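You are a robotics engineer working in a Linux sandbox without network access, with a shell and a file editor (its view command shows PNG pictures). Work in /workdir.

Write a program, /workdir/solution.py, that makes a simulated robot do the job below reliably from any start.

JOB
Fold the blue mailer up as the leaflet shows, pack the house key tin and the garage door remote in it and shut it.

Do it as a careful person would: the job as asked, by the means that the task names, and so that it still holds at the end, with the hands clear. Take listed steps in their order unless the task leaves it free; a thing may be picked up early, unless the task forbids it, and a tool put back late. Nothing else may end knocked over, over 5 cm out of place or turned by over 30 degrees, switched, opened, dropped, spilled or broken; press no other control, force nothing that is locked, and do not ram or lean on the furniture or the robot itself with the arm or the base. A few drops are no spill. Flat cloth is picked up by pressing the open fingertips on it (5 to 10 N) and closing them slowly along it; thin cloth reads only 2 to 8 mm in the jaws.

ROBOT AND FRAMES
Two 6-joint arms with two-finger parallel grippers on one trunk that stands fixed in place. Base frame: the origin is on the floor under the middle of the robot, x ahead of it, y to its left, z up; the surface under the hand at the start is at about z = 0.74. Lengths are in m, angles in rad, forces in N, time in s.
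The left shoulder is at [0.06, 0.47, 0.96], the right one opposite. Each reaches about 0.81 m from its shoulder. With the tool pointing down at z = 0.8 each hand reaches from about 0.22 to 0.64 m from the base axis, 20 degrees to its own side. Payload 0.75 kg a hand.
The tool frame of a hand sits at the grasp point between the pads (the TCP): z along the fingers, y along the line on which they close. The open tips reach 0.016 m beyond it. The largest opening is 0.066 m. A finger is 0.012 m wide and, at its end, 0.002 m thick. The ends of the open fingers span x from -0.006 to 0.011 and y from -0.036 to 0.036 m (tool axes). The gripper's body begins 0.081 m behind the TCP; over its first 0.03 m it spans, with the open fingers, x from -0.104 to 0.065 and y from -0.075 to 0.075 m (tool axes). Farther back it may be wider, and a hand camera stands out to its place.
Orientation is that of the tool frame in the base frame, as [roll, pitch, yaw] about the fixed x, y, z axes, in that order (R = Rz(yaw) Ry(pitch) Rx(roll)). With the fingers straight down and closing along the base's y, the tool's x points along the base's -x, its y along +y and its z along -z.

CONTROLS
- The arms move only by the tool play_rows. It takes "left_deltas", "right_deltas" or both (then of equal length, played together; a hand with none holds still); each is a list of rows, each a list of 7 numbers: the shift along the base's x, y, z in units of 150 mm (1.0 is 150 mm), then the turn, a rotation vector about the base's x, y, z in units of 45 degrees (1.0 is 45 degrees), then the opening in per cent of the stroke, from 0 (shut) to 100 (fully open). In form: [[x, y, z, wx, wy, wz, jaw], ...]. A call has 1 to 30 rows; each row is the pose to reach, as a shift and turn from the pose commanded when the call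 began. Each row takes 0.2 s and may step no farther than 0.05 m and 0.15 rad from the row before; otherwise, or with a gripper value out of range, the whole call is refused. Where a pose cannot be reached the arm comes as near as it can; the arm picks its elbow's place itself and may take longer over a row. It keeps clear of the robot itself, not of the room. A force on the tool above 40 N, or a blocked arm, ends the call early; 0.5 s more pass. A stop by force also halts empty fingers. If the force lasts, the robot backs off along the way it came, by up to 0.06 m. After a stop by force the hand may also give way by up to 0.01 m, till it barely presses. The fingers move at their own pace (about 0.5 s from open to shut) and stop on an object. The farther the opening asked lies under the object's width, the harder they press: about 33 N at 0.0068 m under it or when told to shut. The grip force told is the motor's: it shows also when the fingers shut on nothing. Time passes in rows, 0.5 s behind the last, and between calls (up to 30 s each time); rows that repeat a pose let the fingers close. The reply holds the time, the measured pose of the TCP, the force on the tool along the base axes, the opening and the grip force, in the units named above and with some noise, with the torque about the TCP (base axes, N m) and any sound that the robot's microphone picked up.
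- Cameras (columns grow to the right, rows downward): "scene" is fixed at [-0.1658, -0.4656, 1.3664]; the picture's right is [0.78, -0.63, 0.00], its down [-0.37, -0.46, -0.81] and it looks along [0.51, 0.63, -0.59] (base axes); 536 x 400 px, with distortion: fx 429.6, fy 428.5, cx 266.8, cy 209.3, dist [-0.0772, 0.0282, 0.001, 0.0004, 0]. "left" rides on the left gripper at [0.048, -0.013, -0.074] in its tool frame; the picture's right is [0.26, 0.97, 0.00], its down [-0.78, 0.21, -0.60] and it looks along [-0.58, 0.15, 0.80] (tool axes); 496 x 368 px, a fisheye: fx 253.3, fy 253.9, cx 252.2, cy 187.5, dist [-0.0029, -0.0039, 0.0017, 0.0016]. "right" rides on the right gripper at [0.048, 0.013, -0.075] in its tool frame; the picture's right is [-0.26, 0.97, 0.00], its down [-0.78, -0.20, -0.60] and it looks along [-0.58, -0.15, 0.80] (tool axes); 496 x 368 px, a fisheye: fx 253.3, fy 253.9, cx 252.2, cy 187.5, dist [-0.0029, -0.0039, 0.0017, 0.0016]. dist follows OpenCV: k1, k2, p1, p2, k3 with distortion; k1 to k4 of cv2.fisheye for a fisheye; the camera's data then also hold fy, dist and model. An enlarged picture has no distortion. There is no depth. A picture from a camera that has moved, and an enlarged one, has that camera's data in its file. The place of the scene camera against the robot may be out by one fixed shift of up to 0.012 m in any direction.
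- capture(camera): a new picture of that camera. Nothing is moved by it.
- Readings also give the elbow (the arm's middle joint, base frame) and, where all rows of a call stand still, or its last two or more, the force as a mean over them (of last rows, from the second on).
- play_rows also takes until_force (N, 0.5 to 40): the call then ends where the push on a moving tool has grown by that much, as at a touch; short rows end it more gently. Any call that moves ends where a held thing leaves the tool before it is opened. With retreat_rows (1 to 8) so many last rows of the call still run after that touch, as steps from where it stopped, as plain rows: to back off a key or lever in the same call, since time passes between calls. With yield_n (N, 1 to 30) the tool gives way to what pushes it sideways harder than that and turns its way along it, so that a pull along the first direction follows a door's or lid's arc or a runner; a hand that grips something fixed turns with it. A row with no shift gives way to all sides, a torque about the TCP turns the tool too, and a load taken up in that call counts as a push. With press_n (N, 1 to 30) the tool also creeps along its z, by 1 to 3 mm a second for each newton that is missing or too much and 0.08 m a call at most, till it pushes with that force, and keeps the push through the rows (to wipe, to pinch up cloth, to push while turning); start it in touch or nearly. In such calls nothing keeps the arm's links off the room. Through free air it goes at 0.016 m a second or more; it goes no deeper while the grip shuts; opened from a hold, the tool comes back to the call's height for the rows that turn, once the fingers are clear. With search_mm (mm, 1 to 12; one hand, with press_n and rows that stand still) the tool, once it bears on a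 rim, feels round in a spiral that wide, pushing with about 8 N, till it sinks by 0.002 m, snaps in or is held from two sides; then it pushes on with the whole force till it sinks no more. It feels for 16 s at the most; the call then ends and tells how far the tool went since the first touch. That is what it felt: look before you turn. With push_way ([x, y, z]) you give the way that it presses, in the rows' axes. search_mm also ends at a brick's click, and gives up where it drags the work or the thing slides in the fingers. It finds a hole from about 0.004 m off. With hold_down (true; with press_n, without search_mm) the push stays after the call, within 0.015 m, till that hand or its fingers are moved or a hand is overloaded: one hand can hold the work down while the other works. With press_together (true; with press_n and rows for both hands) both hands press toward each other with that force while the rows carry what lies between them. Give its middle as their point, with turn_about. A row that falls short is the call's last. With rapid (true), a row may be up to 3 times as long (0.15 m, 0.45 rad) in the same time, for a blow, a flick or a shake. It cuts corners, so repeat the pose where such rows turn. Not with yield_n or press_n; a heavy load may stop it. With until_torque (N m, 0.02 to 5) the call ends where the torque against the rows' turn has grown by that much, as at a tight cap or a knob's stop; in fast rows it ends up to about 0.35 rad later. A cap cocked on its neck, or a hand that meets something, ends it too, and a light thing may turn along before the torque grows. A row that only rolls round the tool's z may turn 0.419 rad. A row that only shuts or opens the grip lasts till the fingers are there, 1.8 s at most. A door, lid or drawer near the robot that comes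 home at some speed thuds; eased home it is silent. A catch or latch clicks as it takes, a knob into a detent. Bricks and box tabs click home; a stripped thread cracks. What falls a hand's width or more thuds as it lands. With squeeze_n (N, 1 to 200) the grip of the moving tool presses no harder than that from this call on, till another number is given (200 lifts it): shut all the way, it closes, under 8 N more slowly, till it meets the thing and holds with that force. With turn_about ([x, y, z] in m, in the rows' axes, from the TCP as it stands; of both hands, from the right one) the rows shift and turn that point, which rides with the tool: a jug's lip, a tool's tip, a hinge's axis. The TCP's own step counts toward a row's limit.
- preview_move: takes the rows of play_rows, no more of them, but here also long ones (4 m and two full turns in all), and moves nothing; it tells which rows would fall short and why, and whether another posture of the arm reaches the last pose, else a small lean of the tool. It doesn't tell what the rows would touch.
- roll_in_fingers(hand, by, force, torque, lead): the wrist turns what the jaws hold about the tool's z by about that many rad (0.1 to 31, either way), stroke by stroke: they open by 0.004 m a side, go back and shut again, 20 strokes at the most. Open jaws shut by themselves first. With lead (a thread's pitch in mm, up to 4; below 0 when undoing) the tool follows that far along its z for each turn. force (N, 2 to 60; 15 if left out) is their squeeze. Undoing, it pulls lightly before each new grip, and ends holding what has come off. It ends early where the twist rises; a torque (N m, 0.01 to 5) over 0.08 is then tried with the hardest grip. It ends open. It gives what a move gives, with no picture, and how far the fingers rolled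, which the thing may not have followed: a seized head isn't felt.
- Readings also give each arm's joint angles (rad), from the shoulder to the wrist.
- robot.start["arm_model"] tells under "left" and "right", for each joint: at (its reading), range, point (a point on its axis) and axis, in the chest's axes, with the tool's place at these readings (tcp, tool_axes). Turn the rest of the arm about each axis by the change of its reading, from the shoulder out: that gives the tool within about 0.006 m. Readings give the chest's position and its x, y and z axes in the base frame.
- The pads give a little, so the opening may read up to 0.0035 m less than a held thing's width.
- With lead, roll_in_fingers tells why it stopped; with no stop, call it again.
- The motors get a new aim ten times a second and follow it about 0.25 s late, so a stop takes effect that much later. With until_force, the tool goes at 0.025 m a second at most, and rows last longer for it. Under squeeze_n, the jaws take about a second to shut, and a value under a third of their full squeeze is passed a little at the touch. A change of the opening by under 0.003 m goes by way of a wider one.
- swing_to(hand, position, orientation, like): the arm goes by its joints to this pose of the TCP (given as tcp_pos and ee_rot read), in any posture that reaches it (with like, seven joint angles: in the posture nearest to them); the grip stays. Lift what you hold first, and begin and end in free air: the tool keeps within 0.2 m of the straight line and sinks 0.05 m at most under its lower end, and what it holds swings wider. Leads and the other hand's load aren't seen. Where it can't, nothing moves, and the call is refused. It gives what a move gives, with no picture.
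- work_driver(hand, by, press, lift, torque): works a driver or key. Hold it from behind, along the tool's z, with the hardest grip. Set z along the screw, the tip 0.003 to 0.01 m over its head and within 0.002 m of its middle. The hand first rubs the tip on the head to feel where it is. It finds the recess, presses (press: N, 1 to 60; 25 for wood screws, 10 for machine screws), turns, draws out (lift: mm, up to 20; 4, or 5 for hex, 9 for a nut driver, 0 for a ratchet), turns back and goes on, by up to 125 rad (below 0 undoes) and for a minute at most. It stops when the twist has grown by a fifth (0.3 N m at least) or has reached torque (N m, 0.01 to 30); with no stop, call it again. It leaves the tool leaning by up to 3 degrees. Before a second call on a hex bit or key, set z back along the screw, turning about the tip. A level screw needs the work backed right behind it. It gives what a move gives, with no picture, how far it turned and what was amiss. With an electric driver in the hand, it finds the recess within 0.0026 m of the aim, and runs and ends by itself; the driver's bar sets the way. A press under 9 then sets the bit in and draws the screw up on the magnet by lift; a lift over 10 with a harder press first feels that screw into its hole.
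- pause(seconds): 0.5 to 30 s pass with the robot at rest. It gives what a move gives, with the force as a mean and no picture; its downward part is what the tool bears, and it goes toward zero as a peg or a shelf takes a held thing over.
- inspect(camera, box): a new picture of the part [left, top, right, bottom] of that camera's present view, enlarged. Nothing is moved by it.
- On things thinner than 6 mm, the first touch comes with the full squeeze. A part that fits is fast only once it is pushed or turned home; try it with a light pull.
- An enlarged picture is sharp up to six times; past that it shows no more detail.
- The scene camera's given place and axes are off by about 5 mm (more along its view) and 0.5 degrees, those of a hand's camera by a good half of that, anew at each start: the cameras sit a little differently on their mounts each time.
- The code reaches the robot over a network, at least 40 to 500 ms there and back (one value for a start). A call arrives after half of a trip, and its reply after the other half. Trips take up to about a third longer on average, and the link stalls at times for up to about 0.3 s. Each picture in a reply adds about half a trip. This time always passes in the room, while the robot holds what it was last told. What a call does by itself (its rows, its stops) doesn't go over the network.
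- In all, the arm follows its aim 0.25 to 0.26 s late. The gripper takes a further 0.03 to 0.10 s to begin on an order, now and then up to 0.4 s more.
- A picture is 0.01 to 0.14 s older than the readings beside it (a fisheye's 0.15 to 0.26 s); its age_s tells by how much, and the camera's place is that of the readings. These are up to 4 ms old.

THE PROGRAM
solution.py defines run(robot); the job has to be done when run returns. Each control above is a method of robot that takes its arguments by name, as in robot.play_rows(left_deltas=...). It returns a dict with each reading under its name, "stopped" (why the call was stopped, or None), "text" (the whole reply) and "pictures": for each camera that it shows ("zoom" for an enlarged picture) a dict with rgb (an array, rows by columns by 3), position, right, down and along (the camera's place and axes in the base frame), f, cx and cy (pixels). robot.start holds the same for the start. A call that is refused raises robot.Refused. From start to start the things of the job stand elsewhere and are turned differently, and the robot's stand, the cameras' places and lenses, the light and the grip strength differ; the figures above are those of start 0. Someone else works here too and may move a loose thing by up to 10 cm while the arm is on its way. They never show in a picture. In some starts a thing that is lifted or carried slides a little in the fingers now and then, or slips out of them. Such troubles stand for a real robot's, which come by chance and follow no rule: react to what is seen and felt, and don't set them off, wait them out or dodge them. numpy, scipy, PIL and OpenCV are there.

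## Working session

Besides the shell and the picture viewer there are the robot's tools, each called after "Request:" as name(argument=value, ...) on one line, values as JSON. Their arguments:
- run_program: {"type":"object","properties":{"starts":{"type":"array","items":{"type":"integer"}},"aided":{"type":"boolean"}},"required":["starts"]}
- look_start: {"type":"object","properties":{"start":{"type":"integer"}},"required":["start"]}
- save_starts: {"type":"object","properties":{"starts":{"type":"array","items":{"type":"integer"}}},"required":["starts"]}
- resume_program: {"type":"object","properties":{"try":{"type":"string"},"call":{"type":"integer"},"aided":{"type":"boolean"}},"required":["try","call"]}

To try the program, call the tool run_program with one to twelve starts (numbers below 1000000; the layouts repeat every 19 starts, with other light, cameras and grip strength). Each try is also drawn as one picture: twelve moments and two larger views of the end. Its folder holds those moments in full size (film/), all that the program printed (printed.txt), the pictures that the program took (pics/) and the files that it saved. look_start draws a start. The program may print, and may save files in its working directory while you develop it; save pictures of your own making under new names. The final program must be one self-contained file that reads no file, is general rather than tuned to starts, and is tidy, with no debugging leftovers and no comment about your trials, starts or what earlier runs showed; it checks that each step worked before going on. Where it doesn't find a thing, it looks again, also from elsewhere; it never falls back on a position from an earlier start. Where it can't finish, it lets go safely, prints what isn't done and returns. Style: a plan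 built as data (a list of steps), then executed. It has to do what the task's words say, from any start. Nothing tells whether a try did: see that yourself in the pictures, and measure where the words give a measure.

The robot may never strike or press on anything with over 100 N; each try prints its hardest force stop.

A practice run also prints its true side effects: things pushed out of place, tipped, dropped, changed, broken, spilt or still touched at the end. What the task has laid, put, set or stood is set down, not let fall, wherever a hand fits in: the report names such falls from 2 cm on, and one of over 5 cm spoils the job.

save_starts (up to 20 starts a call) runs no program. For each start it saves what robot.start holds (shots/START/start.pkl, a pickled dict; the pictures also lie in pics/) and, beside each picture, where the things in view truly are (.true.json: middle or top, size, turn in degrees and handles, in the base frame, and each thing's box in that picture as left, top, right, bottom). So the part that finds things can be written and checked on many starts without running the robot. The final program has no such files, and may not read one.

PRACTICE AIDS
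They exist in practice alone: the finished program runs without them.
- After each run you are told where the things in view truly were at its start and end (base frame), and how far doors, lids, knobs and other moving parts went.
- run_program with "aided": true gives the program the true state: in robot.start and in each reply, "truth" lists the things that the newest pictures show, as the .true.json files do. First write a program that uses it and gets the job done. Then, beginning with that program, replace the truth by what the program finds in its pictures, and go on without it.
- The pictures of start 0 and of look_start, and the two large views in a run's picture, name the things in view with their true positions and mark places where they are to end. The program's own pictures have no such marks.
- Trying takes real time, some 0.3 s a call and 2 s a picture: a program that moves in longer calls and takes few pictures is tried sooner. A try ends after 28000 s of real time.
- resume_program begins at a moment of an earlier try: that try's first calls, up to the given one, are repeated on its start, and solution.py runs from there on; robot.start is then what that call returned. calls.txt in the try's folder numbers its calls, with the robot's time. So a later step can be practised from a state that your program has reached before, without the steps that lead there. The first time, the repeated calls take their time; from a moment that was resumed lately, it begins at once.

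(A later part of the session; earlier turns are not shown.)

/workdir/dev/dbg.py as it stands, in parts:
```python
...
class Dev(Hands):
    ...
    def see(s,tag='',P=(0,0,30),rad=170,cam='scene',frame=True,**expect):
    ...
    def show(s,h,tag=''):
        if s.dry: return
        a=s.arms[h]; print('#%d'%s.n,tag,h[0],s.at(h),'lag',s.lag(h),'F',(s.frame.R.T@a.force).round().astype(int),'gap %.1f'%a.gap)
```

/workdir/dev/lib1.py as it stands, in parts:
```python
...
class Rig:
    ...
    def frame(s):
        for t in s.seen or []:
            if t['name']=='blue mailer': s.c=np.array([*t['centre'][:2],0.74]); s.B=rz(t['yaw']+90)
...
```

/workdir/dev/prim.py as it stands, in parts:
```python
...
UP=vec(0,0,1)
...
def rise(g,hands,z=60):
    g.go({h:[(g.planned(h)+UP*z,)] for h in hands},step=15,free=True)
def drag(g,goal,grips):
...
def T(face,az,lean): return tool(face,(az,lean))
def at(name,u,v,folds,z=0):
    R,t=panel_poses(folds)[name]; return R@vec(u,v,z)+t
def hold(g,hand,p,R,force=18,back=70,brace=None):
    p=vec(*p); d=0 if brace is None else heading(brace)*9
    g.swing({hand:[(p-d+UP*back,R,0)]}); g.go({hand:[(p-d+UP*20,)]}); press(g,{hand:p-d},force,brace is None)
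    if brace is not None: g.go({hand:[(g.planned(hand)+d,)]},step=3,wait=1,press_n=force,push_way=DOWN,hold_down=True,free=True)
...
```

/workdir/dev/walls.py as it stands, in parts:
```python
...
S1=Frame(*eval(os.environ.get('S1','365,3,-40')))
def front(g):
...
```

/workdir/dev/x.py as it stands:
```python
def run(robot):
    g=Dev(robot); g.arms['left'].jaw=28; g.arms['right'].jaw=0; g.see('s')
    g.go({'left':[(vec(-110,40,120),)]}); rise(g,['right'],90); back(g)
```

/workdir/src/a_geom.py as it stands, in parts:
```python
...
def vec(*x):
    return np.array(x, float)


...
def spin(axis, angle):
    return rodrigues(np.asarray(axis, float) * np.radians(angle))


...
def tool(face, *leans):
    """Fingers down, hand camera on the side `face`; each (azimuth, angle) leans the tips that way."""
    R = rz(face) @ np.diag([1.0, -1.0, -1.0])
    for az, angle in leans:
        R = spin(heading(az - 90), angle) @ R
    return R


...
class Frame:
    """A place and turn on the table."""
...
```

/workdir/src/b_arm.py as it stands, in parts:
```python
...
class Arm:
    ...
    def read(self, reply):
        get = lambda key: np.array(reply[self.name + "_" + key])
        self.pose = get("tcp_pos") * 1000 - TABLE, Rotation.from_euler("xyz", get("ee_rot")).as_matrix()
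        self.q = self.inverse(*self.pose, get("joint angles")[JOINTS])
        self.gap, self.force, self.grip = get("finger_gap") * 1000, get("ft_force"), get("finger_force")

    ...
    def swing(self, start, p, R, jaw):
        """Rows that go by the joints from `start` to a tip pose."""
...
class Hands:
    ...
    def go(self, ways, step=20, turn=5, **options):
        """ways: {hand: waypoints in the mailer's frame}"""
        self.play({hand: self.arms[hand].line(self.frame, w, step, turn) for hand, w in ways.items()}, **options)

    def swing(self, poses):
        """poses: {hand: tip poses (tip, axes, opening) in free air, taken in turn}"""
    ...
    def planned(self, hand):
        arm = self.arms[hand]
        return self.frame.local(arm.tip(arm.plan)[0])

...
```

```bash
cd /workdir && cat mk && cat src/a_geom.py src/b_arm.py dev/dbg.py
```

```text
#!/bin/bash
# mk EXP... : build a development solution.py
cd /workdir; cat src/a_geom.py src/b_arm.py dev/dbg.py "$@" > solution.py
import cv2
import numpy as np
from scipy.ndimage import map_coordinates
from scipy.optimize import least_squares
from scipy.spatial.transform import Rotation

# Lengths are in mm and angles in degrees, except for joint angles (rad).
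# World: the robot's base frame with z = 0 on the table.
# Mailer frame: origin under the middle of its base, u toward the lid, v to the left.
TABLE = np.array([0.0, 0.0, 740.0])
HANDS = ("left", "right")


class Trouble(Exception):
    """A step did not work."""


# ---------------------------------------------------------------- geometry

def vec(*x):
    return np.array(x, float)


def heading(az):
    return vec(np.cos(np.radians(az)), np.sin(np.radians(az)), 0)


def rodrigues(w):
    return cv2.Rodrigues(np.asarray(w, float))[0]


def rotvec(R):
    return Rotation.from_matrix(R).as_rotvec()


def spin(axis, angle):
    return rodrigues(np.asarray(axis, float) * np.radians(angle))


def rz(angle):
    return spin((0, 0, 1), angle)


def wrap(angle):
    return (angle + 180) % 360 - 180


def tool(face, *leans):
    """Fingers down, hand camera on the side `face`; each (azimuth, angle) leans the tips that way."""
    R = rz(face) @ np.diag([1.0, -1.0, -1.0])
    for az, angle in leans:
        R = spin(heading(az - 90), angle) @ R
    return R


def between(tip, R, way, gap):
    """Where the middle between the fingertips is when the finger that closes along `way` is at `tip`."""
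    return np.asarray(tip, float) + R[:, 1] * np.sign(R[:, 1] @ way) * gap / 2


# ---------------------------------------------------------------- the mailer

def mirrored(half):
    return half + [(u, -v) for u, v in half[::-1] if v]


def build_panels():
    """name: (parent, a point on its crease, the azimuth in which it lies from there, outline on the flat blank)"""
    panels = {
        "base": (None, (0, 0), 0, mirrored([(-46.5, 83.2), (46.5, 83.2)])),
        "front": ("base", (-46.5, 0), 180, mirrored(
            [(-93, 0), (-94.5, 5.5), (-98.5, 9.5), (-104.3, 11), (-104.3, 80.8), (-46.5, 80.8)])),
        "back": ("base", (46.5, 0), 0, mirrored([(46.5, 80.8), (104.4, 80.8)])),
        "lid": ("back", (104.4, 0), 0, mirrored([(104.4, 72), (194.4, 72)])),
        "flap": ("lid", (194.4, 0), 0, mirrored(
            [(194.4, 67.3), (223.7, 67.3), (232, 65.4), (239.6, 61), (244.3, 53.7), (246, 45.5)])),
    }
    ear = [(102.3, 80.8), (101, 97.5), (86.5, 122.2), (53.5, 122.2), (49.7, 118), (49.7, 80.8)]
    sides = {
        "front ear": ("front", 80.8, [(-u, v) for u, v in ear]),
        "back ear": ("back", 80.8, ear),
        "outer": ("base", 83.2, [(-48, 83.2), (-48, 141.5), (48, 141.5), (48, 83.2)]),
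        "top": ("%s outer", 141.5, [(-44.2, 141.5), (-44, 148.2), (44, 148.2), (44.2, 141.5)]),
        "inner": ("%s top", 148.2, [(-44, 148.2), (-41, 204), (41, 204), (44, 148.2)]),
        "wing": ("lid", 72, [(107.3, 72), (108.3, 80.7), (111.3, 88), (117, 96.4), (125, 104.7), (134, 113),
                             (144.7, 120.8), (170, 120.8), (187.3, 72)]),
    }
    for side, s in (("left", 1), ("right", -1)):
        for name, (parent, crease, outline) in sides.items():
            panels[side + " " + name] = (parent.replace("%s", side), (0, s * crease), 90 * s,
                                         [(u, s * v) for u, v in outline])
    return panels


PANELS = build_panels()
CARD = 3.0


def panel_poses(folds):
    """For each panel the turn and shift that take it from the flat blank to its folded place."""
    poses = {"base": (np.eye(3), np.zeros(3))}
    for name, (parent, point, az, _) in PANELS.items():
        if parent:
            R, t = poses[parent]
            E, pivot = spin(heading(az - 90), folds.get(name, 0.0)), vec(*point, CARD / 2)
            poses[name] = (R @ E, t + R @ (pivot - E @ pivot))
    return poses


def on_arc(name, radius, angle, along):
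    """The point of a panel at `radius` from its crease and `along` it, when only that crease is folded."""
    _, point, az, _ = PANELS[name]
    out, a = heading(az), np.radians(angle)
    return vec(*point, CARD / 2) + np.abs(heading(az + 90)) * along + radius * (out * np.cos(a) + vec(0, 0, np.sin(a)))


class Frame:
    """A place and turn on the table."""

    def __init__(self, x=0.0, y=0.0, yaw=0.0):
        self.origin, self.yaw, self.R = vec(x, y, 0), float(yaw), rz(yaw)

    def world(self, p):
        return np.asarray(p, float) @ self.R.T + self.origin

    def local(self, p):
        return (np.asarray(p, float) - self.origin) @ self.R


WORLD = Frame()

def hooked(name, radius, angle, along, R, lap):
    """Where a fingertip is that reaches `lap` under the edge of a panel, whichever of the two touches the other."""
    edge = on_arc(name, radius, angle, along)
    inward = (on_arc(name, 0, angle, along) - edge) / radius
    outside = (on_arc(name, radius, angle - 1, along) - edge) / np.radians(radius)
    finger = R[:, 2] / np.hypot(R[:, 2] @ inward, R[:, 2] @ outside)
    return edge + outside * (CARD / 2 + lap * max(0, finger @ outside)) \
        + inward * lap * (finger @ inward if finger @ outside > 0 else 1)



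# ---------------------------------------------------------------- the arms

JOINTS = [0, 1, 3, 4, 5, 6]
PLAY = np.radians([0.27, 1.1, 0.5, 0.4, 0.35, 0.3])   # how far friction keeps each joint behind its aim
TIP = 16.0
WIDE = 66.0


class Arm:
    """One arm: q is read, `plan` is where it should be, `aim` is what it was told, `bias` the encoders' error."""

    def __init__(self, name, start):
        model, chest = start["arm_model"][name], np.array(start["chest position"])
        self.name = name
        self.rest = np.array(model["at"])[JOINTS]
        self.limits = np.array(model["range"])[JOINTS]
        self.points = (np.array(model["point"])[JOINTS] + chest) * 1000 - TABLE
        self.axes = np.array([a / np.linalg.norm(a) for a in np.array(model["axis"])[JOINTS]])
        self.tcp = (np.array(model["tcp"]) + chest) * 1000 - TABLE
        self.tool = Rotation.from_matrix(np.array(model["tool_axes"]).T).as_matrix()
        self.bias = np.zeros(6)
        self.read(start)
        self.plan, self.aim, self.jaw = self.q.copy(), self.q.copy(), min(WIDE, self.gap)

    def read(self, reply):
        get = lambda key: np.array(reply[self.name + "_" + key])
        self.pose = get("tcp_pos") * 1000 - TABLE, Rotation.from_euler("xyz", get("ee_rot")).as_matrix()
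        self.q = self.inverse(*self.pose, get("joint angles")[JOINTS])
        self.gap, self.force, self.grip = get("finger_gap") * 1000, get("ft_force"), get("finger_force")

    def chain(self, q):
        R, t, axes, points = np.eye(3), np.zeros(3), [], []
        for axis, point, turn in zip(self.axes, self.points, q - self.rest):
            axes.append(R @ axis)
            points.append(R @ point + t)
            E = rodrigues(axis * turn)
            t, R = t + R @ (point - E @ point), R @ E
        return R @ self.tcp + t, R @ self.tool, np.array(axes), np.array(points)

    def forward(self, q):
        return self.chain(q)[:2]

    def inverse(self, p, R, seed):
        q = np.array(seed, float)
        for _ in range(60):
            at, turn, axes, points = self.chain(q)
            J = np.r_[np.cross(axes, at - points).T / 1000, axes.T]
            error = np.r_[(p - at) / 1000, rotvec(R @ turn.T)]
            step = np.linalg.solve(J.T @ J + 1e-5 * np.eye(6), J.T @ error)
            q += step / max(1, abs(step).max() / 0.3)
            if abs(step).max() < 1e-5:
                break
        return q

    def tip(self, q=None):
        """The true place of the middle between the fingertips, and the tool's true axes."""
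        p, R = self.forward((self.q if q is None else q) + self.bias)
        return p + R[:, 2] * TIP, R

    def solve(self, p, R, seed=None):
        """Joint readings for a tip pose: near `seed`, or else in the usual posture."""
        if seed is not None:
            q = self.inverse(p - R[:, 2] * TIP, R, seed + self.bias)
        else:
            way = p - R[:, 2] * 200 - self.points[0]
            q = self.inverse(p - R[:, 2] * TIP, R, vec(np.arctan2(way[1], way[0]), 0.6, 1.3, 0, 0.9, 0))
            if q[4] < 0:
                q[3:] = q[3] + np.pi, -q[4], q[5] + np.pi
            q = (q + np.pi) % (2 * np.pi) - np.pi
        q = q - self.bias
        if np.linalg.norm(self.tip(q)[0] - p) > 0.5 or (q < self.limits[:, 0] + 0.02).any() \
                or (q > self.limits[:, 1] - 0.02).any():
            raise Trouble("the %s hand cannot reach %s (joints %s)" % (self.name, p.round(), np.degrees(q).round()))
        return q

    def line(self, frame, waypoints, step, turn):
        """Rows (joints, opening) along straight lines through (tip, axes, opening); None keeps a value."""
        q, jaw, rows = self.plan, self.jaw, []
        p, R = self.tip(q)
        for waypoint in waypoints:
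            to, axes, opening = (*waypoint, None, None)[:3]
            p1 = p if to is None else frame.world(to)
            R1 = R if axes is None else frame.R @ axes
            jaw1 = jaw if opening is None else opening
            w = rotvec(R1 @ R.T)
            n = max(1, int(np.ceil(max(np.linalg.norm(p1 - p) / step, np.degrees(np.linalg.norm(w)) / turn))))
            for k in np.arange(1, n + 1) / n:
                q = self.solve(p + (p1 - p) * k, rodrigues(w * k) @ R, q)
                rows.append((q, jaw + (jaw1 - jaw) * k))
            p, R, jaw = p1, R1, jaw1
        return rows

    def swing(self, start, p, R, jaw):
        """Rows that go by the joints from `start` to a tip pose."""
        goal = self.solve(p, R)
        for n in range(1, 200):
            path = [start + (goal - start) * k / n for k in range(n + 1)]
            poses = [self.forward(q) for q in path]
            if all(np.linalg.norm(b[0] - a[0]) < 32 and np.linalg.norm(rotvec(b[1] @ a[1].T)) < 0.11
                   for a, b in zip(poses, poses[1:])):
                return [(q, jaw) for q in path[1:]]


class Hands:
    """Moves both arms, leading each joint by its play."""

    def __init__(self, robot):
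        self.robot, self.reply = robot, robot.start
        self.arms = {hand: Arm(hand, robot.start) for hand in HANDS}
        self.frame = WORLD
        self.heard = ""

    def take(self, reply):
        self.reply = reply
        self.heard += reply.get("text", "")
        for hand, arm in self.arms.items():
            if hand + "_tcp_pos" in reply:
                arm.read(reply)
        return reply

    def play(self, paths, wait=0, free=False, lead=6, **options):
        """Plays rows for one or both arms. After a `free` move the arms are taken to be where they were planned."""
        count = max(len(rows) for rows in paths.values()) + wait
        for first in range(0, count, 24):
            deltas = {}
            for hand, rows in paths.items():
                arm = self.arms[hand]
                p0, R0 = arm.forward(arm.aim)
                deltas[hand + "_deltas"] = []
                for k in range(first, min(count, first + 24)):
                    q, arm.jaw = rows[min(k, len(rows) - 1)]
                    shift = np.clip((q - arm.plan) * lead, -0.7 * PLAY, 0.7 * PLAY)
                    arm.aim = q + np.clip(arm.aim - arm.plan + shift, -PLAY, PLAY)
                    arm.plan = q
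                    p, R = arm.forward(arm.aim)
                    row = [*(p - p0) / 150, *rotvec(R @ R0.T) / (np.pi / 4), min(100, arm.jaw / WIDE * 100)]
                    deltas[hand + "_deltas"].append([float(x) for x in row])
            reply = self.take(self.robot.play_rows(**deltas, **options))
            if reply["stopped"]:
                for hand in paths:
                    arm = self.arms[hand]
                    arm.plan, arm.aim = arm.q.copy(), arm.q.copy()
                raise Trouble(reply["stopped"])
        if free:
            for hand in paths:
                arm = self.arms[hand]
                arm.aim, arm.plan = arm.aim + arm.q - arm.plan, arm.q.copy()

    def go(self, ways, step=20, turn=5, **options):
        """ways: {hand: waypoints in the mailer's frame}"""
        self.play({hand: self.arms[hand].line(self.frame, w, step, turn) for hand, w in ways.items()}, **options)

    def swing(self, poses):
        """poses: {hand: tip poses (tip, axes, opening) in free air, taken in turn}"""
        paths = {}
        for hand, stops in poses.items():
            arm, rows = self.arms[hand], []
            for p, R, jaw in stops:
                rows += arm.swing(rows[-1][0] if rows else arm.plan, self.frame.world(p), self.frame.R @ R, jaw)
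            paths[hand] = rows
        self.play(paths, free=True)

    def at(self, hand):
        return self.frame.local(self.arms[hand].tip()[0])

    def planned(self, hand):
        arm = self.arms[hand]
        return self.frame.local(arm.tip(arm.plan)[0])

    def axes(self, hand):
        return self.frame.R.T @ self.arms[hand].tip()[1]

    def lag(self, hand):
        """How far something holds the tip off its planned place."""
        return self.at(hand) - self.planned(hand)

    def pause(self, seconds):
        self.take(self.robot.pause(seconds=seconds))


# ---------------------------------------------------------------- development helpers
import pickle,json,sys
np.set_printoptions(precision=1,suppress=True,linewidth=200)
CAL11={'left':[-0.04,0.91,-0.52,-1.98,3.4,0.28],'right':[1.18,0,0.44,-2.45,-1.6,-0.14]}
def tname(n):
    n=n[12:].replace(' wall top',' top').replace(' wall','').replace('lid wing','wing').replace('tuck ',''); return n
def short(n): return ''.join(w[0] for w in n.split()).upper() if ' ' in n else n
def dproject(c,P):
    d=((P+TABLE)/1000-np.array(c['position']))@np.array([c['right'],c['down'],c['along']]).T
    return np.array([c['f']*d[0]/d[2]+c['cx'],c['f']*d[1]/d[2]+c['cy']])
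class Dev(Hands):
    def __init__(s,robot,start=11):
        Hands.__init__(s,robot); s.n=0; s.folds={}; s.seen={}; s.k=0
        for h in HANDS: s.arms[h].bias=np.radians(CAL11[h])
        s.scene=pickle.load(open('/workdir/shots/%d/start.pkl'%start,'rb'))['pictures']['scene']; s.dry=type(robot).__name__=='Mock'
        if s.dry: robot.dry=s; s.frame=Frame(370,53,-7)
        s.truth(robot.start)
    def take(s,r):
        s.n+=1; Hands.take(s,r)
        if not s.dry and 'left_tcp_pos' in r:
            open('texts.txt','a').write('#%d %s\n'%(s.n,r['text'])); f=sys._getframe(1)
            open('log.txt','a').write(json.dumps(dict(n=s.n,opt=f.f_locals.get('options'),free=f.f_locals.get('free'),hands=list(f.f_locals.get('paths',[])),**{h:[list(x) for x in (a.aim,a.plan,a.q,a.force)] for h,a in s.arms.items()}),default=float)+'\n')
        for w in ('click','thud','crack'):
            if w in r.get('text',''): i=r['text'].find(w); print('   SOUND',s.n,r['text'][max(0,i-40):i+40].replace('\n',' '))
        return r
    def truth(s,r,frame=True):
        s.seen={}
        for t in r.get('truth') or []:
            if t['name']=='blue mailer':
                s.tilt=t['tilt']; s.true=Frame(t['centre'][0]*1000,t['centre'][1]*1000,wrap(t['yaw']+90))
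                if frame: s.frame=s.true
                s.seen['base']=0
            elif 'now' in t and 'mailer' in t['name']: s.seen[tname(t['name'])]=t['now']
            else: s.seen[t['name']]=t
        s.folds.update({k:v for k,v in s.seen.items() if k in PANELS})
    def see(s,tag='',P=(0,0,30),rad=170,cam='scene',frame=True,**expect):
        if s.dry:
            s.folds.update({k.replace('_',' '):v for k,v in expect.items()}); return
        if cam=='scene':
            c=s.scene; P=s.frame.world(P); uv=dproject(c,P); k=c['f']*rad/1000/np.linalg.norm((P+TABLE)/1000-c['position'])
            r=s.take(s.robot.inspect(camera='scene',box=[int(x) for x in (max(0,uv[0]-k*1.33),max(0,uv[1]-k),min(536,uv[0]+k*1.33),min(400,uv[1]+k))])); pic=r['pictures']['zoom']
        else: r=s.take(s.robot.capture(camera=cam)); pic=r['pictures'][cam]
        old=dict(s.folds); s.truth(r,frame); s.k+=1
        name='%02d%s'%(s.k,tag); cv2.imwrite(name+'.png',pic['rgb'][...,::-1])
        if cam!='scene': pickle.dump((pic,{k:v for k,v in r.items() if k!='pictures'}),open(name+'.pkl','wb'))
        t=s.true
        print('#%d'%s.n,name,' '.join('%s=%.0f'%(short(k),v) for k,v in sorted(s.seen.items()) if k in PANELS and abs(v-old.get(k,0))>0.9),('@%.0f,%.0f,%.0f'%(*t.origin[:2],t.yaw)+(' tilt %d'%s.tilt if s.tilt else '')) if 'base' in s.seen else '')
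    def show(s,h,tag=''):
        if s.dry: return
        a=s.arms[h]; print('#%d'%s.n,tag,h[0],s.at(h),'lag',s.lag(h),'F',(s.frame.R.T@a.force).round().astype(int),'gap %.1f'%a.gap)
```

```bash
cd /workdir && cat dev/prim.py dev/walls.py dev/x.py dev/dry.py dev/pose.py
```

```text
DOWN=[0,0,-1]
UP=vec(0,0,1)
def press(g,ways,force=14,hold=True):
    g.go({h:[(vec(*p)+UP*2,)] for h,p in ways.items()},step=10)
    g.go({h:[(None,)] for h in ways},wait=7,press_n=force,push_way=DOWN,free=True,**({'hold_down':True} if hold else {}))
def rise(g,hands,z=60):
    g.go({h:[(g.planned(h)+UP*z,)] for h in hands},step=15,free=True)
def drag(g,goal,grips):
    g.swing({h:[(vec(*p)+UP*120,R,0)] for h,(p,R) in grips.items()})
    g.go({h:[(vec(*p)+UP*25,)] for h,(p,R) in grips.items()})
    press(g,{h:p for h,(p,R) in grips.items()},8,False)
    a=g.frame; at={h:g.planned(h) for h in grips}; ways={h:[] for h in grips}
    for k in np.arange(1,5)/4:
        f=Frame(*(a.origin+(goal.origin-a.origin)*k)[:2],a.yaw+(goal.yaw-a.yaw)*k)
        for h,(p,R) in grips.items(): ways[h].append((a.local(f.world(at[h])),a.R.T@f.R@R))
    g.go(ways,step=8,turn=3,press_n=8,push_way=DOWN,free=True,wait=1)
    if g.dry: g.frame=goal
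    rise(g,grips)
    g.see('drag')
def T(face,az,lean): return tool(face,(az,lean))
def at(name,u,v,folds,z=0):
    R,t=panel_poses(folds)[name]; return R@vec(u,v,z)+t
def hold(g,hand,p,R,force=18,back=70,brace=None):
    p=vec(*p); d=0 if brace is None else heading(brace)*9
    g.swing({hand:[(p-d+UP*back,R,0)]}); g.go({hand:[(p-d+UP*20,)]}); press(g,{hand:p-d},force,brace is None)
    if brace is not None: g.go({hand:[(g.planned(hand)+d,)]},step=3,wait=1,press_n=force,push_way=DOWN,hold_down=True,free=True)
SIDE={'left':1,'right':-1}
def slack(g,ways,n=8,share=1.0,**kw):
    """takes up the play for the coming move without moving"""
    deltas={}
    for h,d in ways.items():
        a=g.arms[h]; p,R=a.tip(a.plan); dq=a.solve(p+g.frame.R@d,R,a.plan)-a.plan
        off0=a.aim-a.plan; off1=np.clip(off0+dq*6,-PLAY,PLAY); off1=off0+(off1-off0)*share; p0,R0=a.forward(a.aim); rows=[]
        for k in np.arange(1,n+1)/n:
            a.aim=a.plan+off0+(off1-off0)*k; p,R=a.forward(a.aim); rows.append([float(x) for x in (*(p-p0)/150,*rotvec(R@R0.T)/(np.pi/4),min(100,a.jaw/WIDE*100))])
        deltas[h+'_deltas']=rows
    r=g.take(g.robot.play_rows(**deltas,**kw))
    if r['stopped']: raise Trouble(r['stopped'])
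def park(g,hands=HANDS):
    f=g.frame; g.frame=WORLD
    g.swing({h:[(vec(350,240*SIDE[h],170),T(180,-45*SIDE[h],15),g.arms[h].jaw)] for h in hands}); g.frame=f
def peel(g,hand,e,way,R,L,top,names,gap=66,over=10,pn=6,want=12,step=7):
    e=vec(e[0],e[1],0); mid=lambda p:between(p,R,way,gap); f0=g.frame; tip=lambda:g.at(hand)-mid(e)
    push=lambda:-(g.frame.R.T@g.arms[hand].force)@way if not g.dry else want
    def st(tag,look=False):
        if g.dry: return ''
        t=tip(); x=''
        if look:
            sys.stdout=open('/dev/null','w'); g.see('f',e*.5,200,frame=False); sys.stdout=sys.__stdout__
            x=' '+'/'.join('%.0f'%g.seen.get(n,-9) for n in names)+' sh%.0f'%(f0.local(g.true.world(e))-e).dot(way)
        return '%s %.0f,%.0f F%.0f,%.0f%s; '%(tag,t@way,t[2],push(),g.arms[hand].force[2],x)
    g.swing({hand:[(mid(e-way*10)+UP*50,R,gap)]})
    g.go({hand:[(mid(e-way*10)+UP*z,) for z in (10,5,1)]},step=15)
    g.go({hand:[(None,)]},wait=7,press_n=pn,push_way=DOWN,free=True); s=st('dn')
    z=z0=tip()[2]
    try:
        g.go({hand:[(mid(e+way*over)+UP*z,)]},step=2,wait=1,press_n=pn,push_way=DOWN); s+=st('in')
        slack(g,{hand:UP*10},10); s+=st('sl')
        for k in range(12):
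            h=tip()[2]-z0
            if h>top or (k>1 and push()<3.5): break
            over+=np.clip((want-push())*.6,-2,4)
            z+=step; h+=step if h>1 else 3; g.go({hand:[(mid(e+way*(over+L-np.sqrt(L**2-min(h,.85*L)**2)))+UP*z,)]},step=1.5,lead=0); s+=st('',1)
    finally: print(s)
    g.go({hand:[(g.planned(hand)-way*(over+35),),(g.planned(hand)-way*(over+35)+UP*50,)]},free=True,step=8)
import os
S1=Frame(*eval(os.environ.get('S1','365,3,-40')))
def front(g):
    park(g,['left']); hold(g,'right',(22,5,3),T(130,150,24),13); g.see('h')
    V=30
    for k in range(3):
        try: peel(g,'left',(-104.3,V),heading(0),tool(-90,(0,13)),58,30,['front'],gap=50,over=9,want=11,pn=3)
        except Trouble as t: print('TROUBLE',t); rise(g,['left']); press(g,{'right':g.at('right')},13,False)
        g.see('r',front=14)
        if g.folds['front']>8: break
    assert g.folds['front']>8
    V=40
    def c(a,lean=None,jaw=None,lap=11,d=(0,0,0)):
        R=tool(-95,(0,np.interp(a,(15,50,138),(15,15,12))),(90,np.interp(a,(70,138),(0,-18)))); jaw=np.interp(a,(50,100),(40,28))
        return between(hooked('front',58,a,V,R,lap),R,heading(0),jaw)+heading(0)*np.interp(a,(30,70),(7,0)),R,jaw
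    a0=g.folds['front']; p,R,j=c(a0); p=between(vec(-104-12,V,4),R,heading(0),j)
    g.go({'left':[(p+UP*50,R,j),(p+UP*15,),(p,)]},step=10); g.show('left','low')
    g.go({'left':[(p+vec(20,0,0),)]},step=4); slack(g,{'left':UP*10},6); g.show('left','under')
    g.go({'left':[c(a) for a in (30,45,60,75,90,105,120,138)]},step=8); g.show('left','138'); g.see('f',frame=False,front=138)
    g.go({'left':[(None,)]},wait=22,press_n=12,free=True); g.show('left','pressed'); g.see('f',frame=False)
    g.go({'left':[c(a)[:1] for a in (120,100,80,60)]},free=True,step=12); g.see('r',front=78)
    g.go({'left':[(vec(-110,V,120),)]}); rise(g,['right'],90)
def back(g):
    park(g,['right']); g.swing({'left':[(vec(-40,20,140),T(180,-80,10),0)]})
    hold(g,'left',(12,-8,3),T(180,-80,10),13,back=110); g.see('h')
    V=-25
    g.swing({'right':[(vec(200,-90,120),tool(-90,(180,18)),60)]})
    for k in range(3):
        try: peel(g,'right',(246,V),heading(180),tool(-90,(180,18)),110,58,['back','lid','flap'],gap=60,want=9,step=9,pn=3)
        except Trouble as t: print('TROUBLE',t); rise(g,['right']); press(g,{'left':g.at('left')},13,False)
        g.see('r',(150,0,30),back=2,lid=8,flap=6)
        f=dict(g.folds); ez=at('flap',221,-67,f); print('edge',ez)
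        if ez[2]>8: break
    assert ez[2]>8
    rise(g,['left'],90); g.swing({'left':[(vec(0,100,110),T(90,-90,30),0)]})
    hold(g,'left',(-2,70,3),T(90,-90,42),16,back=50); g.see('h')
    ez=at('flap',221,-67,g.folds)
    z=max(4,ez[2]-16); B=lambda az,lean:T(az+150,az,lean)
    g.go({'right':[(vec(280,-60,110),)]}); g.swing({'right':[(vec(ez[0],-105,z+45),B(98,52),0)]})
    g.go({'right':[(vec(ez[0],-85,z),),(vec(ez[0],-54,z),)]},step=8); g.see('u',(150,0,30),frame=False)
    for part in (((11,8,116,-54,100,62),(16,12,112,-54,105,74),(25,18,95,-52,125,86)),((35,22,72,-48,147,86),(48,20,40,-35,152,82)),((62,14,12,-15,155,74),(80,12,-6,10,155,64)),((100,12,-10,35,152,54),(113,12,-10,35,155,48)),((138,12,-10,35,160,38),)):
        w=[]
        if part[0][0]==138: g.go({'left':[(vec(-10,84,18),),(vec(-10,190,100),)]},free=True)
        for b,l,s,v,az,lean in part:
            f={'back':b,'lid':l,'flap':6}; w.append((at('flap' if s>90 else 'lid' if s>0 else 'back',104.4+s,v,f,-3),B(az,lean)))
        if g.dry: g.folds.update(f); g.folds['back']=160
        g.go({'right':w},step=10); g.show('right','b%d'%b); g.see('b',(80,0,60),frame=False,**f)
    c=lambda a:at('back',94,35,{'back':a},-3)
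    g.go({'right':[(None,)]},wait=22,press_n=12,free=True,push_way=list(g.frame.R@vec(-.3,0,-1))); g.see('b',(80,0,60),frame=False)
    g.go({'right':[(c(a),B(155,lean)) for a,lean in ((120,45),(100,54),(80,64))]+[(c(80)+vec(30,-10,0),)]},free=True,step=12); g.see('r',back=78)
    g.go({'right':[(vec(170,-80,100),B(140,55))]}); g.see('e')
def walls(g):
    drag(g,Frame(360,-8,-47),{'left':((-10,115,3),tool(180)),'right':((10,-115,3),tool(180))})
    if g.dry: g.frame=S1
    front(g); back(g)
def run(robot):
    g=Dev(robot); g.arms['left'].jaw=28; g.arms['right'].jaw=0; g.see('s')
    g.go({'left':[(vec(-110,40,120),)]}); rise(g,['right'],90); back(g)
"""dry run of solution.py with ideal arms; reports clearances"""
import sys,pickle,numpy as np,os,runpy
from scipy.spatial import cKDTree
from scipy.spatial.transform import Rotation as Rot
import cv2
M=runpy.run_path('/workdir/solution.py'); os.makedirs('/tmp/dry',exist_ok=True); os.chdir('/tmp/dry')
def loft(levels,step=4):
    P=[]
    for (d0,*a),(d1,*b) in zip(levels,levels[1:]):
        for k in np.linspace(0,1,int((d1-d0)/step)+2):
            x0,x1,y0,y1=np.array(a)*(1-k)+np.array(b)*k; d=d0+(d1-d0)*k
            xs=np.linspace(x0,x1,int((x1-x0)/step)+2); ys=np.linspace(y0,y1,int((y1-y0)/step)+2)
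            if (d==levels[0][0] or d==levels[-1][0]): P+=[(x,y,-d) for x in xs for y in ys]
            else: P+=[(x,y,-d) for x in xs for y in (y0,y1)]+[(x,y,-d) for x in (x0,x1) for y in ys]
    return np.array(P)
def bx(d0,d1,*a): return loft([(d0,*a),(d1,*a)],7)
FING=loft([(0,-6,6,0,2),(50,-23,21,4.5,22.5),(66,-29,26,6,26),(77,-27,24,7,26),(88,-20,20,7,26)])
def parts(h,jaw):
    fy=-13 if h=='left' else 13
    return {'finger':np.r_[FING+[0,jaw/2,0],(FING+[0,jaw/2,0])*[1,-1,1]],**BODY,'cube':CUBE+[0,fy,0]}
BODY={'bar':np.r_[bx(88,118,-21,21,-76,76),bx(100,120,-37,28,-35,35)],'d405':np.r_[bx(111,155,-117,-68,-24,24),bx(128,150,-68,-40,-12,12)],'wrist':np.r_[bx(100,150,-40,14,-18,18),bx(150,225,-31,31,-31,31)]}
CUBE=np.r_[bx(87,110,40,62,-11,11),bx(98,106,20,40,-4,4)]
def cloud(arm,q,jaw):
    p,R=arm.tip(q); C={k:v@R.T+p for k,v in parts(arm.name,jaw).items()}
    _,_,A,P=arm.chain(q+arm.bias); w=p-R[:,2]*200; e=P[2]; ax=A[3]*np.sign(A[3]@(w-e)); L=(w-e)@ax
    n=np.cross(ax,[0,0,1]); n/=np.linalg.norm(n); m=np.cross(ax,n)
    C['forearm']=np.array([w-ax*s+32*(n*np.cos(t)+m*np.sin(t)) for s in np.arange(0,L,12) for t in np.arange(0,6.28,0.52)])
    return C
def pdist(P,name,pose):
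    R,t=pose; Q=(P-t)@R; dz=abs(Q[:,2]-1.5)-1.5; poly=np.array(M['PANELS'][name][3],float)
    near=(dz<12)&(Q[:,:2]>poly.min(0)-12).all(1)&(Q[:,:2]<poly.max(0)+12).all(1)
    if not near.any(): return 99
    Q=Q[near]; dz=dz[near]; c=poly.astype('f4')
    e=np.array([max(0,-cv2.pointPolygonTest(c,(float(x),float(y)),True)) for x,y in Q[:,:2]])
    return np.where(e>0,np.hypot(e,np.maximum(dz,0)),dz).min()
def clearances(g,Q,J,hands):
    C={h:cloud(g.arms[h],Q[h],J[h]) for h in Q}; out={}; poses=M['panel_poses'](g.folds)
    for h in hands:
        for k,P in C[h].items():
            if k!='finger': out[h[0]+'.'+k+'/table']=P[:,2].min()
            out[h[0]+'.'+k+'/stand']=np.hypot(np.maximum(P[:,0]-180,0),np.maximum(P[:,2]-117,0)).min()-8
            out[h[0]+'.'+k+'/leaflet']=np.hypot(np.maximum((650+P[:,2]*0.35-P[:,0])*0.94,0),np.maximum(abs(P[:,1]-110)-230,0)).min()-8
            L=g.frame.local(P)
            if L[:,2].min()<215:
                for n in poses:
                    if k=='finger' and abs(poses[n][0][2,2]-1)<1e-3 and poses[n][1][2]<1: continue
                    out[h[0]+'.'+k+'/'+M['short'](n)]=pdist(L,n,poses[n])+(3 if k=='finger' else 0)
    for k,P in C['left'].items():
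        T=cKDTree(P)
        for m,S in C['right'].items(): out['l.%s/r.%s'%(k,m)]=min(99,T.query(S,distance_upper_bound=30)[0].min())-8
    return out
class Mock:
    dry=None
    class Refused(Exception): pass
    def __init__(s):
        s.start=pickle.load(open('/workdir/shots/11/start.pkl','rb')); s.r=dict(s.start,text='',stopped=None); s.t=0; s.q=None
    def play_rows(s,**k):
        g=s.dry; s.r=dict(s.r); hs=[h for h in g.arms if h+'_deltas' in k]; n=len(k[hs[0]+'_deltas']); worst={}; s.t+=n*.2+.7
        if s.q is None: s.q={h:a.q.copy() for h,a in g.arms.items()}; s.aim={h:a.q.copy() for h,a in g.arms.items()}; s.j={h:66 for h in g.arms}
        P0={h:g.arms[h].forward(s.aim[h]) for h in hs}; qs={h:[] for h in hs}; last={h:np.zeros(6) for h in hs}
        for i in range(n):
            for h in hs:
                a=g.arms[h]; w=np.array(k[h+'_deltas'][i]); p=P0[h][0]+w[:3]*150; R=Rot.from_rotvec(w[3:6]*np.pi/4).as_matrix()@P0[h][1]
                if np.linalg.norm(w[:3]-last[h][:3])*150>50 or (Rot.from_rotvec(w[3:6]*np.pi/4)*Rot.from_rotvec(last[h][3:6]*np.pi/4).inv()).magnitude()>.15: print('   ROW TOO LONG',h,i)
                last[h]=w; s.aim[h]=a.inverse(p,R,s.aim[h]); s.q[h]=np.clip(s.q[h],s.aim[h]-M['PLAY'],s.aim[h]+M['PLAY']); s.j[h]=w[6]*.66; qs[h].append(np.degrees(s.q[h]))
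            if g.n>=SKIP and (i%2==0 or i==n-1):
                for key,v in clearances(g,s.q,s.j,hs).items():
                    if v<worst.get(key,(99,))[0]: worst[key]=(v,i+1)
        note=''
        for h in hs:
            p,R=g.arms[h].forward(s.q[h]); s.r[h+'_tcp_pos']=(p+M['TABLE'])/1000; s.r[h+'_ee_rot']=Rot.from_matrix(R).as_euler('xyz'); s.r[h+'_joint angles']=np.insert(s.q[h],2,0); s.r[h+'_finger_gap']=s.j[h]/1000
            Q=np.array(qs[h])
            if Q[:,4].min()<(27 if k.get('press_n') else 16) or abs(Q[:,[3,5]]).max()>163 or Q[:,1].max()>66 or Q[:,2].min()<14: note+=' %s q%s q5min %.0f'%(h[0],Q[-1].round().astype(int),Q[:,4].min())
        bad=' '.join('%s=%.0f@%d'%(k,*v) for k,v in worst.items() if v[0]<4)
        if (bad or note) and g.n>=SKIP:
            f=sys._getframe()
            while f.f_code.co_name in ('play_rows','play','go','swing'): f=f.f_back
            print('#%d %s:%d (%d rows)'%(g.n+1,f.f_code.co_name,f.f_lineno,n),note,bad)
        return s.r
    def pause(s,seconds): s.t+=seconds; return s.r
if __name__=='__main__':
    SKIP=int(sys.argv[1]) if len(sys.argv)>1 else 0
    m=Mock(); M['run'](m); print('time %.0f s, %d calls'%(m.t,m.dry.n))
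"""offline choice of tool orientations"""
import numpy as np,pickle,cv2,itertools
from scipy.spatial import cKDTree
exec(open('/workdir/src/a_geom.py').read()); exec(open('/workdir/src/b_arm.py').read())
np.set_printoptions(precision=0,suppress=True,linewidth=200)
ST=pickle.load(open('/workdir/shots/11/start.pkl','rb')); ARM={h:Arm(h,ST) for h in HANDS}
Q5=24
def loft(levels,step=5):
    P=[]
    for (d0,*a),(d1,*b) in zip(levels,levels[1:]):
        for k in np.linspace(0,1,int((d1-d0)/step)+2):
            x0,x1,y0,y1=np.array(a)*(1-k)+np.array(b)*k; d=d0+(d1-d0)*k
            xs=np.linspace(x0,x1,int((x1-x0)/step)+2); ys=np.linspace(y0,y1,int((y1-y0)/step)+2)
            if (d==levels[0][0] or d==levels[-1][0]): P+=[(x,y,-d) for x in xs for y in ys]
            else: P+=[(x,y,-d) for x in xs for y in (y0,y1)]+[(x,y,-d) for x in (x0,x1) for y in ys]
    return np.array(P)
def bx(d0,d1,*a): return loft([(d0,*a),(d1,*a)],11)
FING=loft([(0,-6,6,0,2),(50,-23,21,4.5,22.5),(66,-29,26,6,26),(88,-20,20,7,26)],7)
BODY=np.r_[bx(88,118,-21,21,-76,76),bx(100,120,-37,28,-35,35),bx(111,155,-117,-68,-24,24),bx(128,150,-68,-40,-12,12),bx(100,150,-40,14,-18,18),bx(150,225,-31,31,-31,31)]
CUBE=np.r_[bx(87,110,40,62,-11,11),bx(98,106,20,40,-4,4)]
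def gripper(h,jaw):
    F=FING+[0,jaw/2,0]; return np.r_[F,F*[1,-1,1],BODY,CUBE+[0,-13 if h=='left' else 13,0]]
DF={}
for n,(_,_,_,o) in PANELS.items():
    m=np.full((1000,1000),255,'u1'); cv2.fillPoly(m,[np.round(np.array(o)+500).astype('i4')],0); DF[n]=cv2.distanceTransform(m,cv2.DIST_L2,5)
def pdist(P,poses,skip=()):
    best=np.full(len(P),999.); who=np.zeros(len(P),int)
    for i,(n,(R,t)) in enumerate(poses.items()):
        if n in skip: continue
        Q=(P-t)@R; ij=np.clip((Q[:,:2]+500.5).astype(int),0,999); d=np.hypot(DF[n][ij[:,1],ij[:,0]],np.maximum(abs(Q[:,2]-1.5)-1.5,0))
        who=np.where(d<best,i,who); best=np.minimum(best,d)
    return best,who
def arm_cloud(h,frame,tip,R,jaw,seed=None):
    a=ARM[h]; q=a.solve(frame.world(tip),frame.R@R,seed); G=gripper(h,jaw); _,_,A,P=a.chain(q)
    w=frame.world(tip-R[:,2]*216); e=P[2]; ax=A[3]*np.sign(A[3]@(w-e)); L=(w-e)@ax; n=np.cross(ax,[0,0,1]); n/=np.linalg.norm(n); m=np.cross(ax,n)
    s,t=np.meshgrid(np.arange(0,L,20),np.arange(0,6.28,0.8)); FA=w-ax*s.reshape(-1,1)+32*(n*np.cos(t).reshape(-1,1)+m*np.sin(t).reshape(-1,1))
    return q,np.r_[G@R.T+tip,frame.local(FA)],np.r_[-G[:,2],np.full(len(FA),250)]
def score(h,frame,tip,R,jaw,poses,other=None,skip=(),near=14):
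    """smallest margin in mm (scaled near the tip), and what limits it"""
    try: q,P,d=arm_cloud(h,frame,np.array(tip,float),R,jaw)
    except Trouble: return -99,'reach'
    Q=np.degrees(q); W=frame.world(P); k=np.clip(60/np.maximum(d,1),1,5); far=d>near
    dist,who=pdist(P[far],poses,skip); i=(dist*k[far]).argmin()
    m={list(poses)[who[i]]+'@d%.0f'%d[far][i]:(dist*k[far])[i]-3,'table':(P[:,2]-np.where(d>80,12,0))[d>45].min(),
       'stand':np.hypot(np.maximum(W[:,0]-180,0),np.maximum(W[:,2]-117,0)).min()-8,
       'leaflet':np.hypot(np.maximum((650+W[:,2]*0.35-W[:,0])*0.94,0),np.maximum(abs(W[:,1]-110)-230,0)).min()-8,
       'q2':(68-Q[1])*3,'q3':(Q[2]-18)*1.5,'q4':168-abs(Q[3]),'q5':min(Q[4]-Q5,120-Q[4])*2,'q6':168-abs(Q[5])}
    if other is not None: m['other']=other.query(P,distance_upper_bound=80)[0].min()-10
    n=min(m,key=m.get); return m[n],n
def tree(h,frame,tip,R,jaw): return cKDTree(arm_cloud(h,frame,np.array(tip,float),R,jaw)[1])
def search(h,frame,path,make,grid,top=4,other=None,label='',**kw):
    """path: [(tip or f(R), jaw, folds)]; make(*params) -> axes"""
    path=[(t,j,panel_poses(f)) for t,j,f in path]; out=[]; cut=-50
    for prm in itertools.product(*grid):
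        R=make(*prm); worst=(999,'')
        for i,(t,j,ps) in enumerate(path):
            v,n=score(h,frame,t(R) if callable(t) else t,R,j,ps,other[i] if isinstance(other,list) else other,**kw)
            if v<worst[0]: worst=(v,'%s#%d'%(n,i))
            if v<cut: break
        out.append((worst[0],prm,worst[1])); out.sort(key=lambda x:-x[0]); out=out[:top]
        if len(out)==top: cut=max(cut,out[-1][0])
    print(label,'; '.join('%s %.0f %s'%(p,v,n) for v,p,n in out)); return out
T=lambda face,az,lean: tool(face,(az,lean))
def at(name,u,v,folds,z=0):
    R,t=panel_poses(folds)[name]; return R@vec(u,v,z)+t
```

View /workdir/start0/pics/000_scene.png

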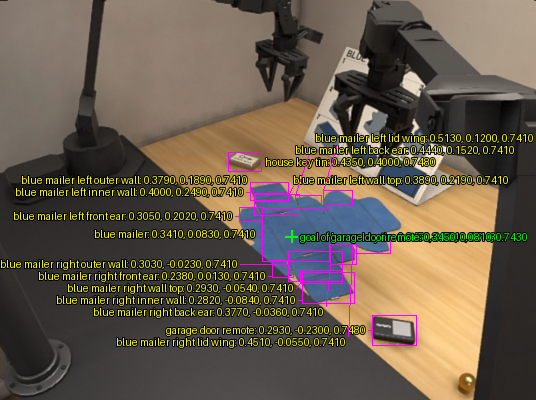

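```bash
cd /workdir && ls pics runs | head -120; python3 -c "
import json
d=json.load(open('shots/11/pics/000_scene.true.json'))
print(json.dumps(d)[:5000])"
```

```text
pics:
m0.png
m1.png
ortho_raw.png

runs:
002_start6
003_start6
004_start12
005_start11
006_start11
007_start11
008_start11
009_start11
010_start11
011_start11
012_start11
013_start11
014_start11
015_start11
016_start11
017_start11
018_start11
019_start11
020_start11
021_start11
022_start11
023_start11
024_start11
025_start11
026_start11
027_start11
028_start11
029_start11
030_start11
031_start11
032_start11
033_start11
034_start11
035_start11
036_start11
037_start11
038_start11
039_start11
040_start11
041_start11
{"time_s": 0.0, "things": [{"name": "blue mailer", "centre": [0.37, 0.053, 0.741], "size": [0.166, 0.093, 0.003], "yaw": -97.0, "tilt": 0, "foot_top_z": [0.74, 0.743], "box": [244, 174, 293, 236]}, {"name": "house key tin", "centre": [0.443, 0.358, 0.748], "size": [0.082, 0.05, 0.016], "yaw": 157.0, "tilt": 0, "foot_top_z": [0.74, 0.756], "box": [219, 109, 236, 130]}, {"name": "blue mailer inside", "top": [0.373, 0.052, 0.743], "size": [0.122, 0.066], "yaw": -97.0}, {"name": "garage door remote", "centre": [0.381, -0.262, 0.748], "size": [0.072, 0.044, 0.016], "yaw": -5.0, "tilt": 0, "foot_top_z": [0.74, 0.756], "box": [346, 265, 370, 293]}, {"name": "blue mailer right wall top", "centre": [0.353, -0.091, 0.741], "moves": "turns", "axis": [-0.99, 0.12, 0.0], "pivot": [0.353, -0.088, 0.741], "now": -0.0, "shut_open": [90.0, 0.0], "box": [293, 241, 307, 253]}, {"name": "blue mailer right outer wall", "centre": [0.356, -0.059, 0.741], "moves": "turns", "axis": [-0.99, 0.12, 0.0], "pivot": [0.36, -0.03, 0.741], "now": -0.0, "shut_open": [90.0, 0.0], "box": [279, 226, 305, 252]}, {"name": "blue mailer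 right inner wall", "centre": [0.349, -0.122, 0.741], "handles": [[0.346, -0.143, 0.741]], "moves": "turns", "axis": [-0.99, 0.12, 0.0], "pivot": [0.352, -0.094, 0.741], "now": -0.0, "shut_open": [90.0, 0.0], "box": [294, 242, 308, 259]}, {"name": "blue mailer right front ear", "centre": [0.284, -0.038, 0.741], "handles": [[0.286, -0.053, 0.741]], "moves": "turns", "axis": [-0.99, 0.12, 0.0], "pivot": [0.284, -0.018, 0.741], "now": -0.0, "shut_open": [90.0, 0.0], "box": [263, 236, 286, 256]}, {"name": "blue mailer right back ear", "centre": [0.431, -0.055, 0.741], "handles": [[0.426, -0.069, 0.741]], "moves": "turns", "axis": [-0.99, 0.12, 0.0], "pivot": [0.436, -0.036, 0.741], "now": 0.0, "shut_open": [90.0, 0.0]}, {"name": "blue mailer front wall", "centre": [0.295, 0.062, 0.741], "moves": "turns", "axis": [0.12, 0.99, 0.0], "pivot": [0.323, 0.058, 0.741], "now": 0.0, "shut_open": [90.0, 0.0], "box": [230, 193, 278, 248]}, {"name": "blue mailer back wall", "centre": [0.445, 0.044, 0.741], "moves": "turns", "axis": [-0.12, -0.99, 0.0], "pivot": [0.416, 0.047, 0.741], "now": -0.0, "shut_open": [90.0, 0.0], "box": [269, 164, 316, 202]}, {"name": "blue mailer right lid wing", "centre": [0.507, -0.057, 0.741], "handles": [[0.513, -0.078, 0.741]], "moves": "turns", "axis": [-0.99, 0.12, 0.0], "pivot": [0.508, -0.036, 0.741], "now": 0.0, "shut_open": [90.0, 0.0], "box": [319, 193, 331, 204]}, {"name": "blue mailer lid", "centre": [0.518, 0.035, 0.741], "moves": "turns", "axis": [-0.12, -0.99, 0.0], "pivot": [0.473, 0.04, 0.741], "now": -0.0, "shut_open": [90.0, 0.0], "box": [287, 148, 338, 201]}, {"name": "blue mailer left front ear", "centre": [0.308, 0.161, 0.741], "handles": [[0.313, 0.175, 0.741]], "moves": "turns", "axis": [0.99, -0.12, 0.0], "pivot": [0.303, 0.141, 0.741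], "now": -0.0, "shut_open": [90.0, 0.0], "box": [225, 184, 244, 204]}, {"name": "blue mailer left outer wall", "centre": [0.383, 0.164, 0.741], "moves": "turns", "axis": [0.99, -0.12, 0.0], "pivot": [0.379, 0.135, 0.741], "now": -0.0, "shut_open": [90.0, 0.0], "box": [233, 159, 269, 192]}, {"name": "blue mailer left wall top", "centre": [0.387, 0.197, 0.741], "moves": "turns", "axis": [0.99, -0.12, 0.0], "pivot": [0.386, 0.193, 0.741], "now": -0.0, "shut_open": [90.0, 0.0], "box": [233, 159, 256, 177]}]}
```

```bash
cd /workdir
python3 - <<'E'
s=open('dev/walls.py').read()
i=s.index("    g.go({'left':[c(a)[:1] for a in (120,100,80,60)]}")
s=s[:i]+'''    g.go({'left':[c(a)[:1] for a in (120,100,80)]},free=True,step=12); g.see('r',front=87)
def back(g):
    V=40; f=g.folds['front']; B=lambda az,lean:T(az+150,az,lean)
    p=at('front',-46.5-34,V,{'front':f},1.5); R=tool(-90,(0,90-f))
    g.go({'left':[(p+UP*10,R,30)]},step=10); rise(g,['right'],110); g.see('h')
    g.go({'left':[(p,)]},step=5); g.go({'left':[(None,None,0)]},wait=3); g.show('left','pinch')
    g.swing({'right':[(vec(150,-120,130),B(110,40),0)]})
    c=vec(-46.5,0,0); tilt=lambda a:(c+spin((0,-1,0),a)@(p-c)+UP*a*.2,spin((0,-1,0),a)@R)
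    g.go({'left':[tilt(12)]},turn=3); g.see('t',(100,0,30),frame=False)
    g.swing({'right':[(vec(215,-115,70),B(98,55),0)]})
    g.go({'right':[(vec(215,-85,16),),(vec(215,-50,16),)]},step=8); g.see('u',(150,0,30),frame=False)
    g.go({'left':[tilt(5)]},turn=3); g.go({'left':[(None,None,30)]},wait=2); g.go({'left':[(p+UP*70,)]}); g.see('u',(150,0,30))
    g.swing({'left':[(vec(0,110,120),T(90,-90,30),0)]})
    hold(g,'left',(2,70,3),T(90,-90,42),16,back=50); g.see('h')
    for part in (((11,8,116,-54,100,62),(16,12,112,-54,105,74),(25,18,95,-52,125,86)),((35,22,72,-48,147,86),(48,20,40,-35,152,82)),((62,14,12,-15,155,74),(80,12,-6,10,155,64)),((100,12,-10,35,152,54),(113,12,-10,35,155,48)),((145,0,-10,35,160,36),)):
        w=[]
        if part[0][0]>130: g.go({'left':[(vec(-6,84,18),),(vec(-10,190,100),)]},free=True)
        for b,l,s,v,az,lean in part:
            f={'back':b,'lid':l,'flap':6}; w.append((at('flap' if s>90 else 'lid' if s>0 else 'back',104.4+s,v,f,-3),B(az,lean)))
        if g.dry: g.folds.update(f); g.folds['back']=160
        g.go({'right':w},step=10); g.show('right','b%d'%b); g.see('b',(80,0,60),frame=False,**f)
    c=lambda a:at('back',94,35,{'back':a},-3)
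    g.go({'right':[(None,)]},wait=22,press_n=12,free=True,push_way=list(g.frame.R@vec(-.3,0,-1))); g.see('b',(80,0,60),frame=False)
    g.go({'right':[(c(a),B(155,lean)) for a,lean in ((120,45),(100,54),(80,64))]+[(c(80)+vec(30,-10,0),)]},free=True,step=12); g.see('r',back=78)
    g.go({'right':[(vec(170,-80,100),B(140,55))]}); g.see('e')
def walls(g):
    drag(g,Frame(360,-8,-47),{'left':((-10,115,3),tool(180)),'right':((10,-115,3),tool(180))})
    if g.dry: g.frame=S1
    front(g); back(g)
'''
open('dev/walls.py','w').write(s)
open('dev/x.py','w').write('def run(robot): walls(Dev(robot))\n')
E
./mk dev/prim.py dev/walls.py dev/x.py; python3 dev/dry.py 25
```

```text
#26 front:457 (17 rows)  l.finger/front=2@1 l.finger/r.cube=-6@17
#27 front:458 (23 rows)  l.finger/front=2@1 l.finger/r.cube=-6@1
#28 front:459 (6 rows)  l.finger/front=2@1 l.finger/r.cube=-6@1 l.bar/r.cube=1@1
#29 back:463 (5 rows)  l.bar/r.cube=2@5
#30 rise:380 (8 rows)  l.bar/r.finger=-2@8 l.bar/r.cube=-6@3
#31 back:464 (2 rows)  l.bar/r.finger=-3@2
#32 back:464 (4 rows)  l.finger/front=2@1 l.bar/r.finger=-3@1
#33 back:465 (24 rows)  l.bar/r.finger=1@1
#34 back:467 (4 rows)  l.finger/front=2@3
#37 back:470 (3 rows)  l.finger/front=2@3
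#50 back:475 (9 rows)  l.finger/LW=2@1 l.bar/LW=-1@1 l.wrist/LW=-1@1
time 125 s, 54 calls
```

```bash
cd /workdir && python3 - <<'E'
s=open('dev/walls.py').read()
s=s.replace("for a in (120,100,80)]},free=True,step=12); g.see('r',front=87)","for a in (120,100,80,65)]},free=True,step=12); g.see('r',front=87)\n    g.go({'right':[(g.planned('right')+vec(25,-20,30),),(vec(110,-80,110),)]},free=True)")
s=s.replace("g.go({'left':[(p+UP*10,R,30)]},step=10); rise(g,['right'],110); g.see('h')","g.go({'left':[(p+UP*10,R,30)]},step=10); g.see('h')")
open('dev/walls.py','w').write(s)
E
./mk dev/prim.py dev/walls.py dev/x.py; python3 dev/dry.py 28
```

```text
#32 back:465 (4 rows)  l.finger/front=2@1
#34 back:468 (4 rows)  l.finger/front=2@3
#37 back:471 (3 rows)  l.finger/front=2@3
#50 back:476 (9 rows)  l.finger/LW=2@1 l.bar/LW=-1@1 l.wrist/LW=-1@1
time 125 s, 54 calls
```

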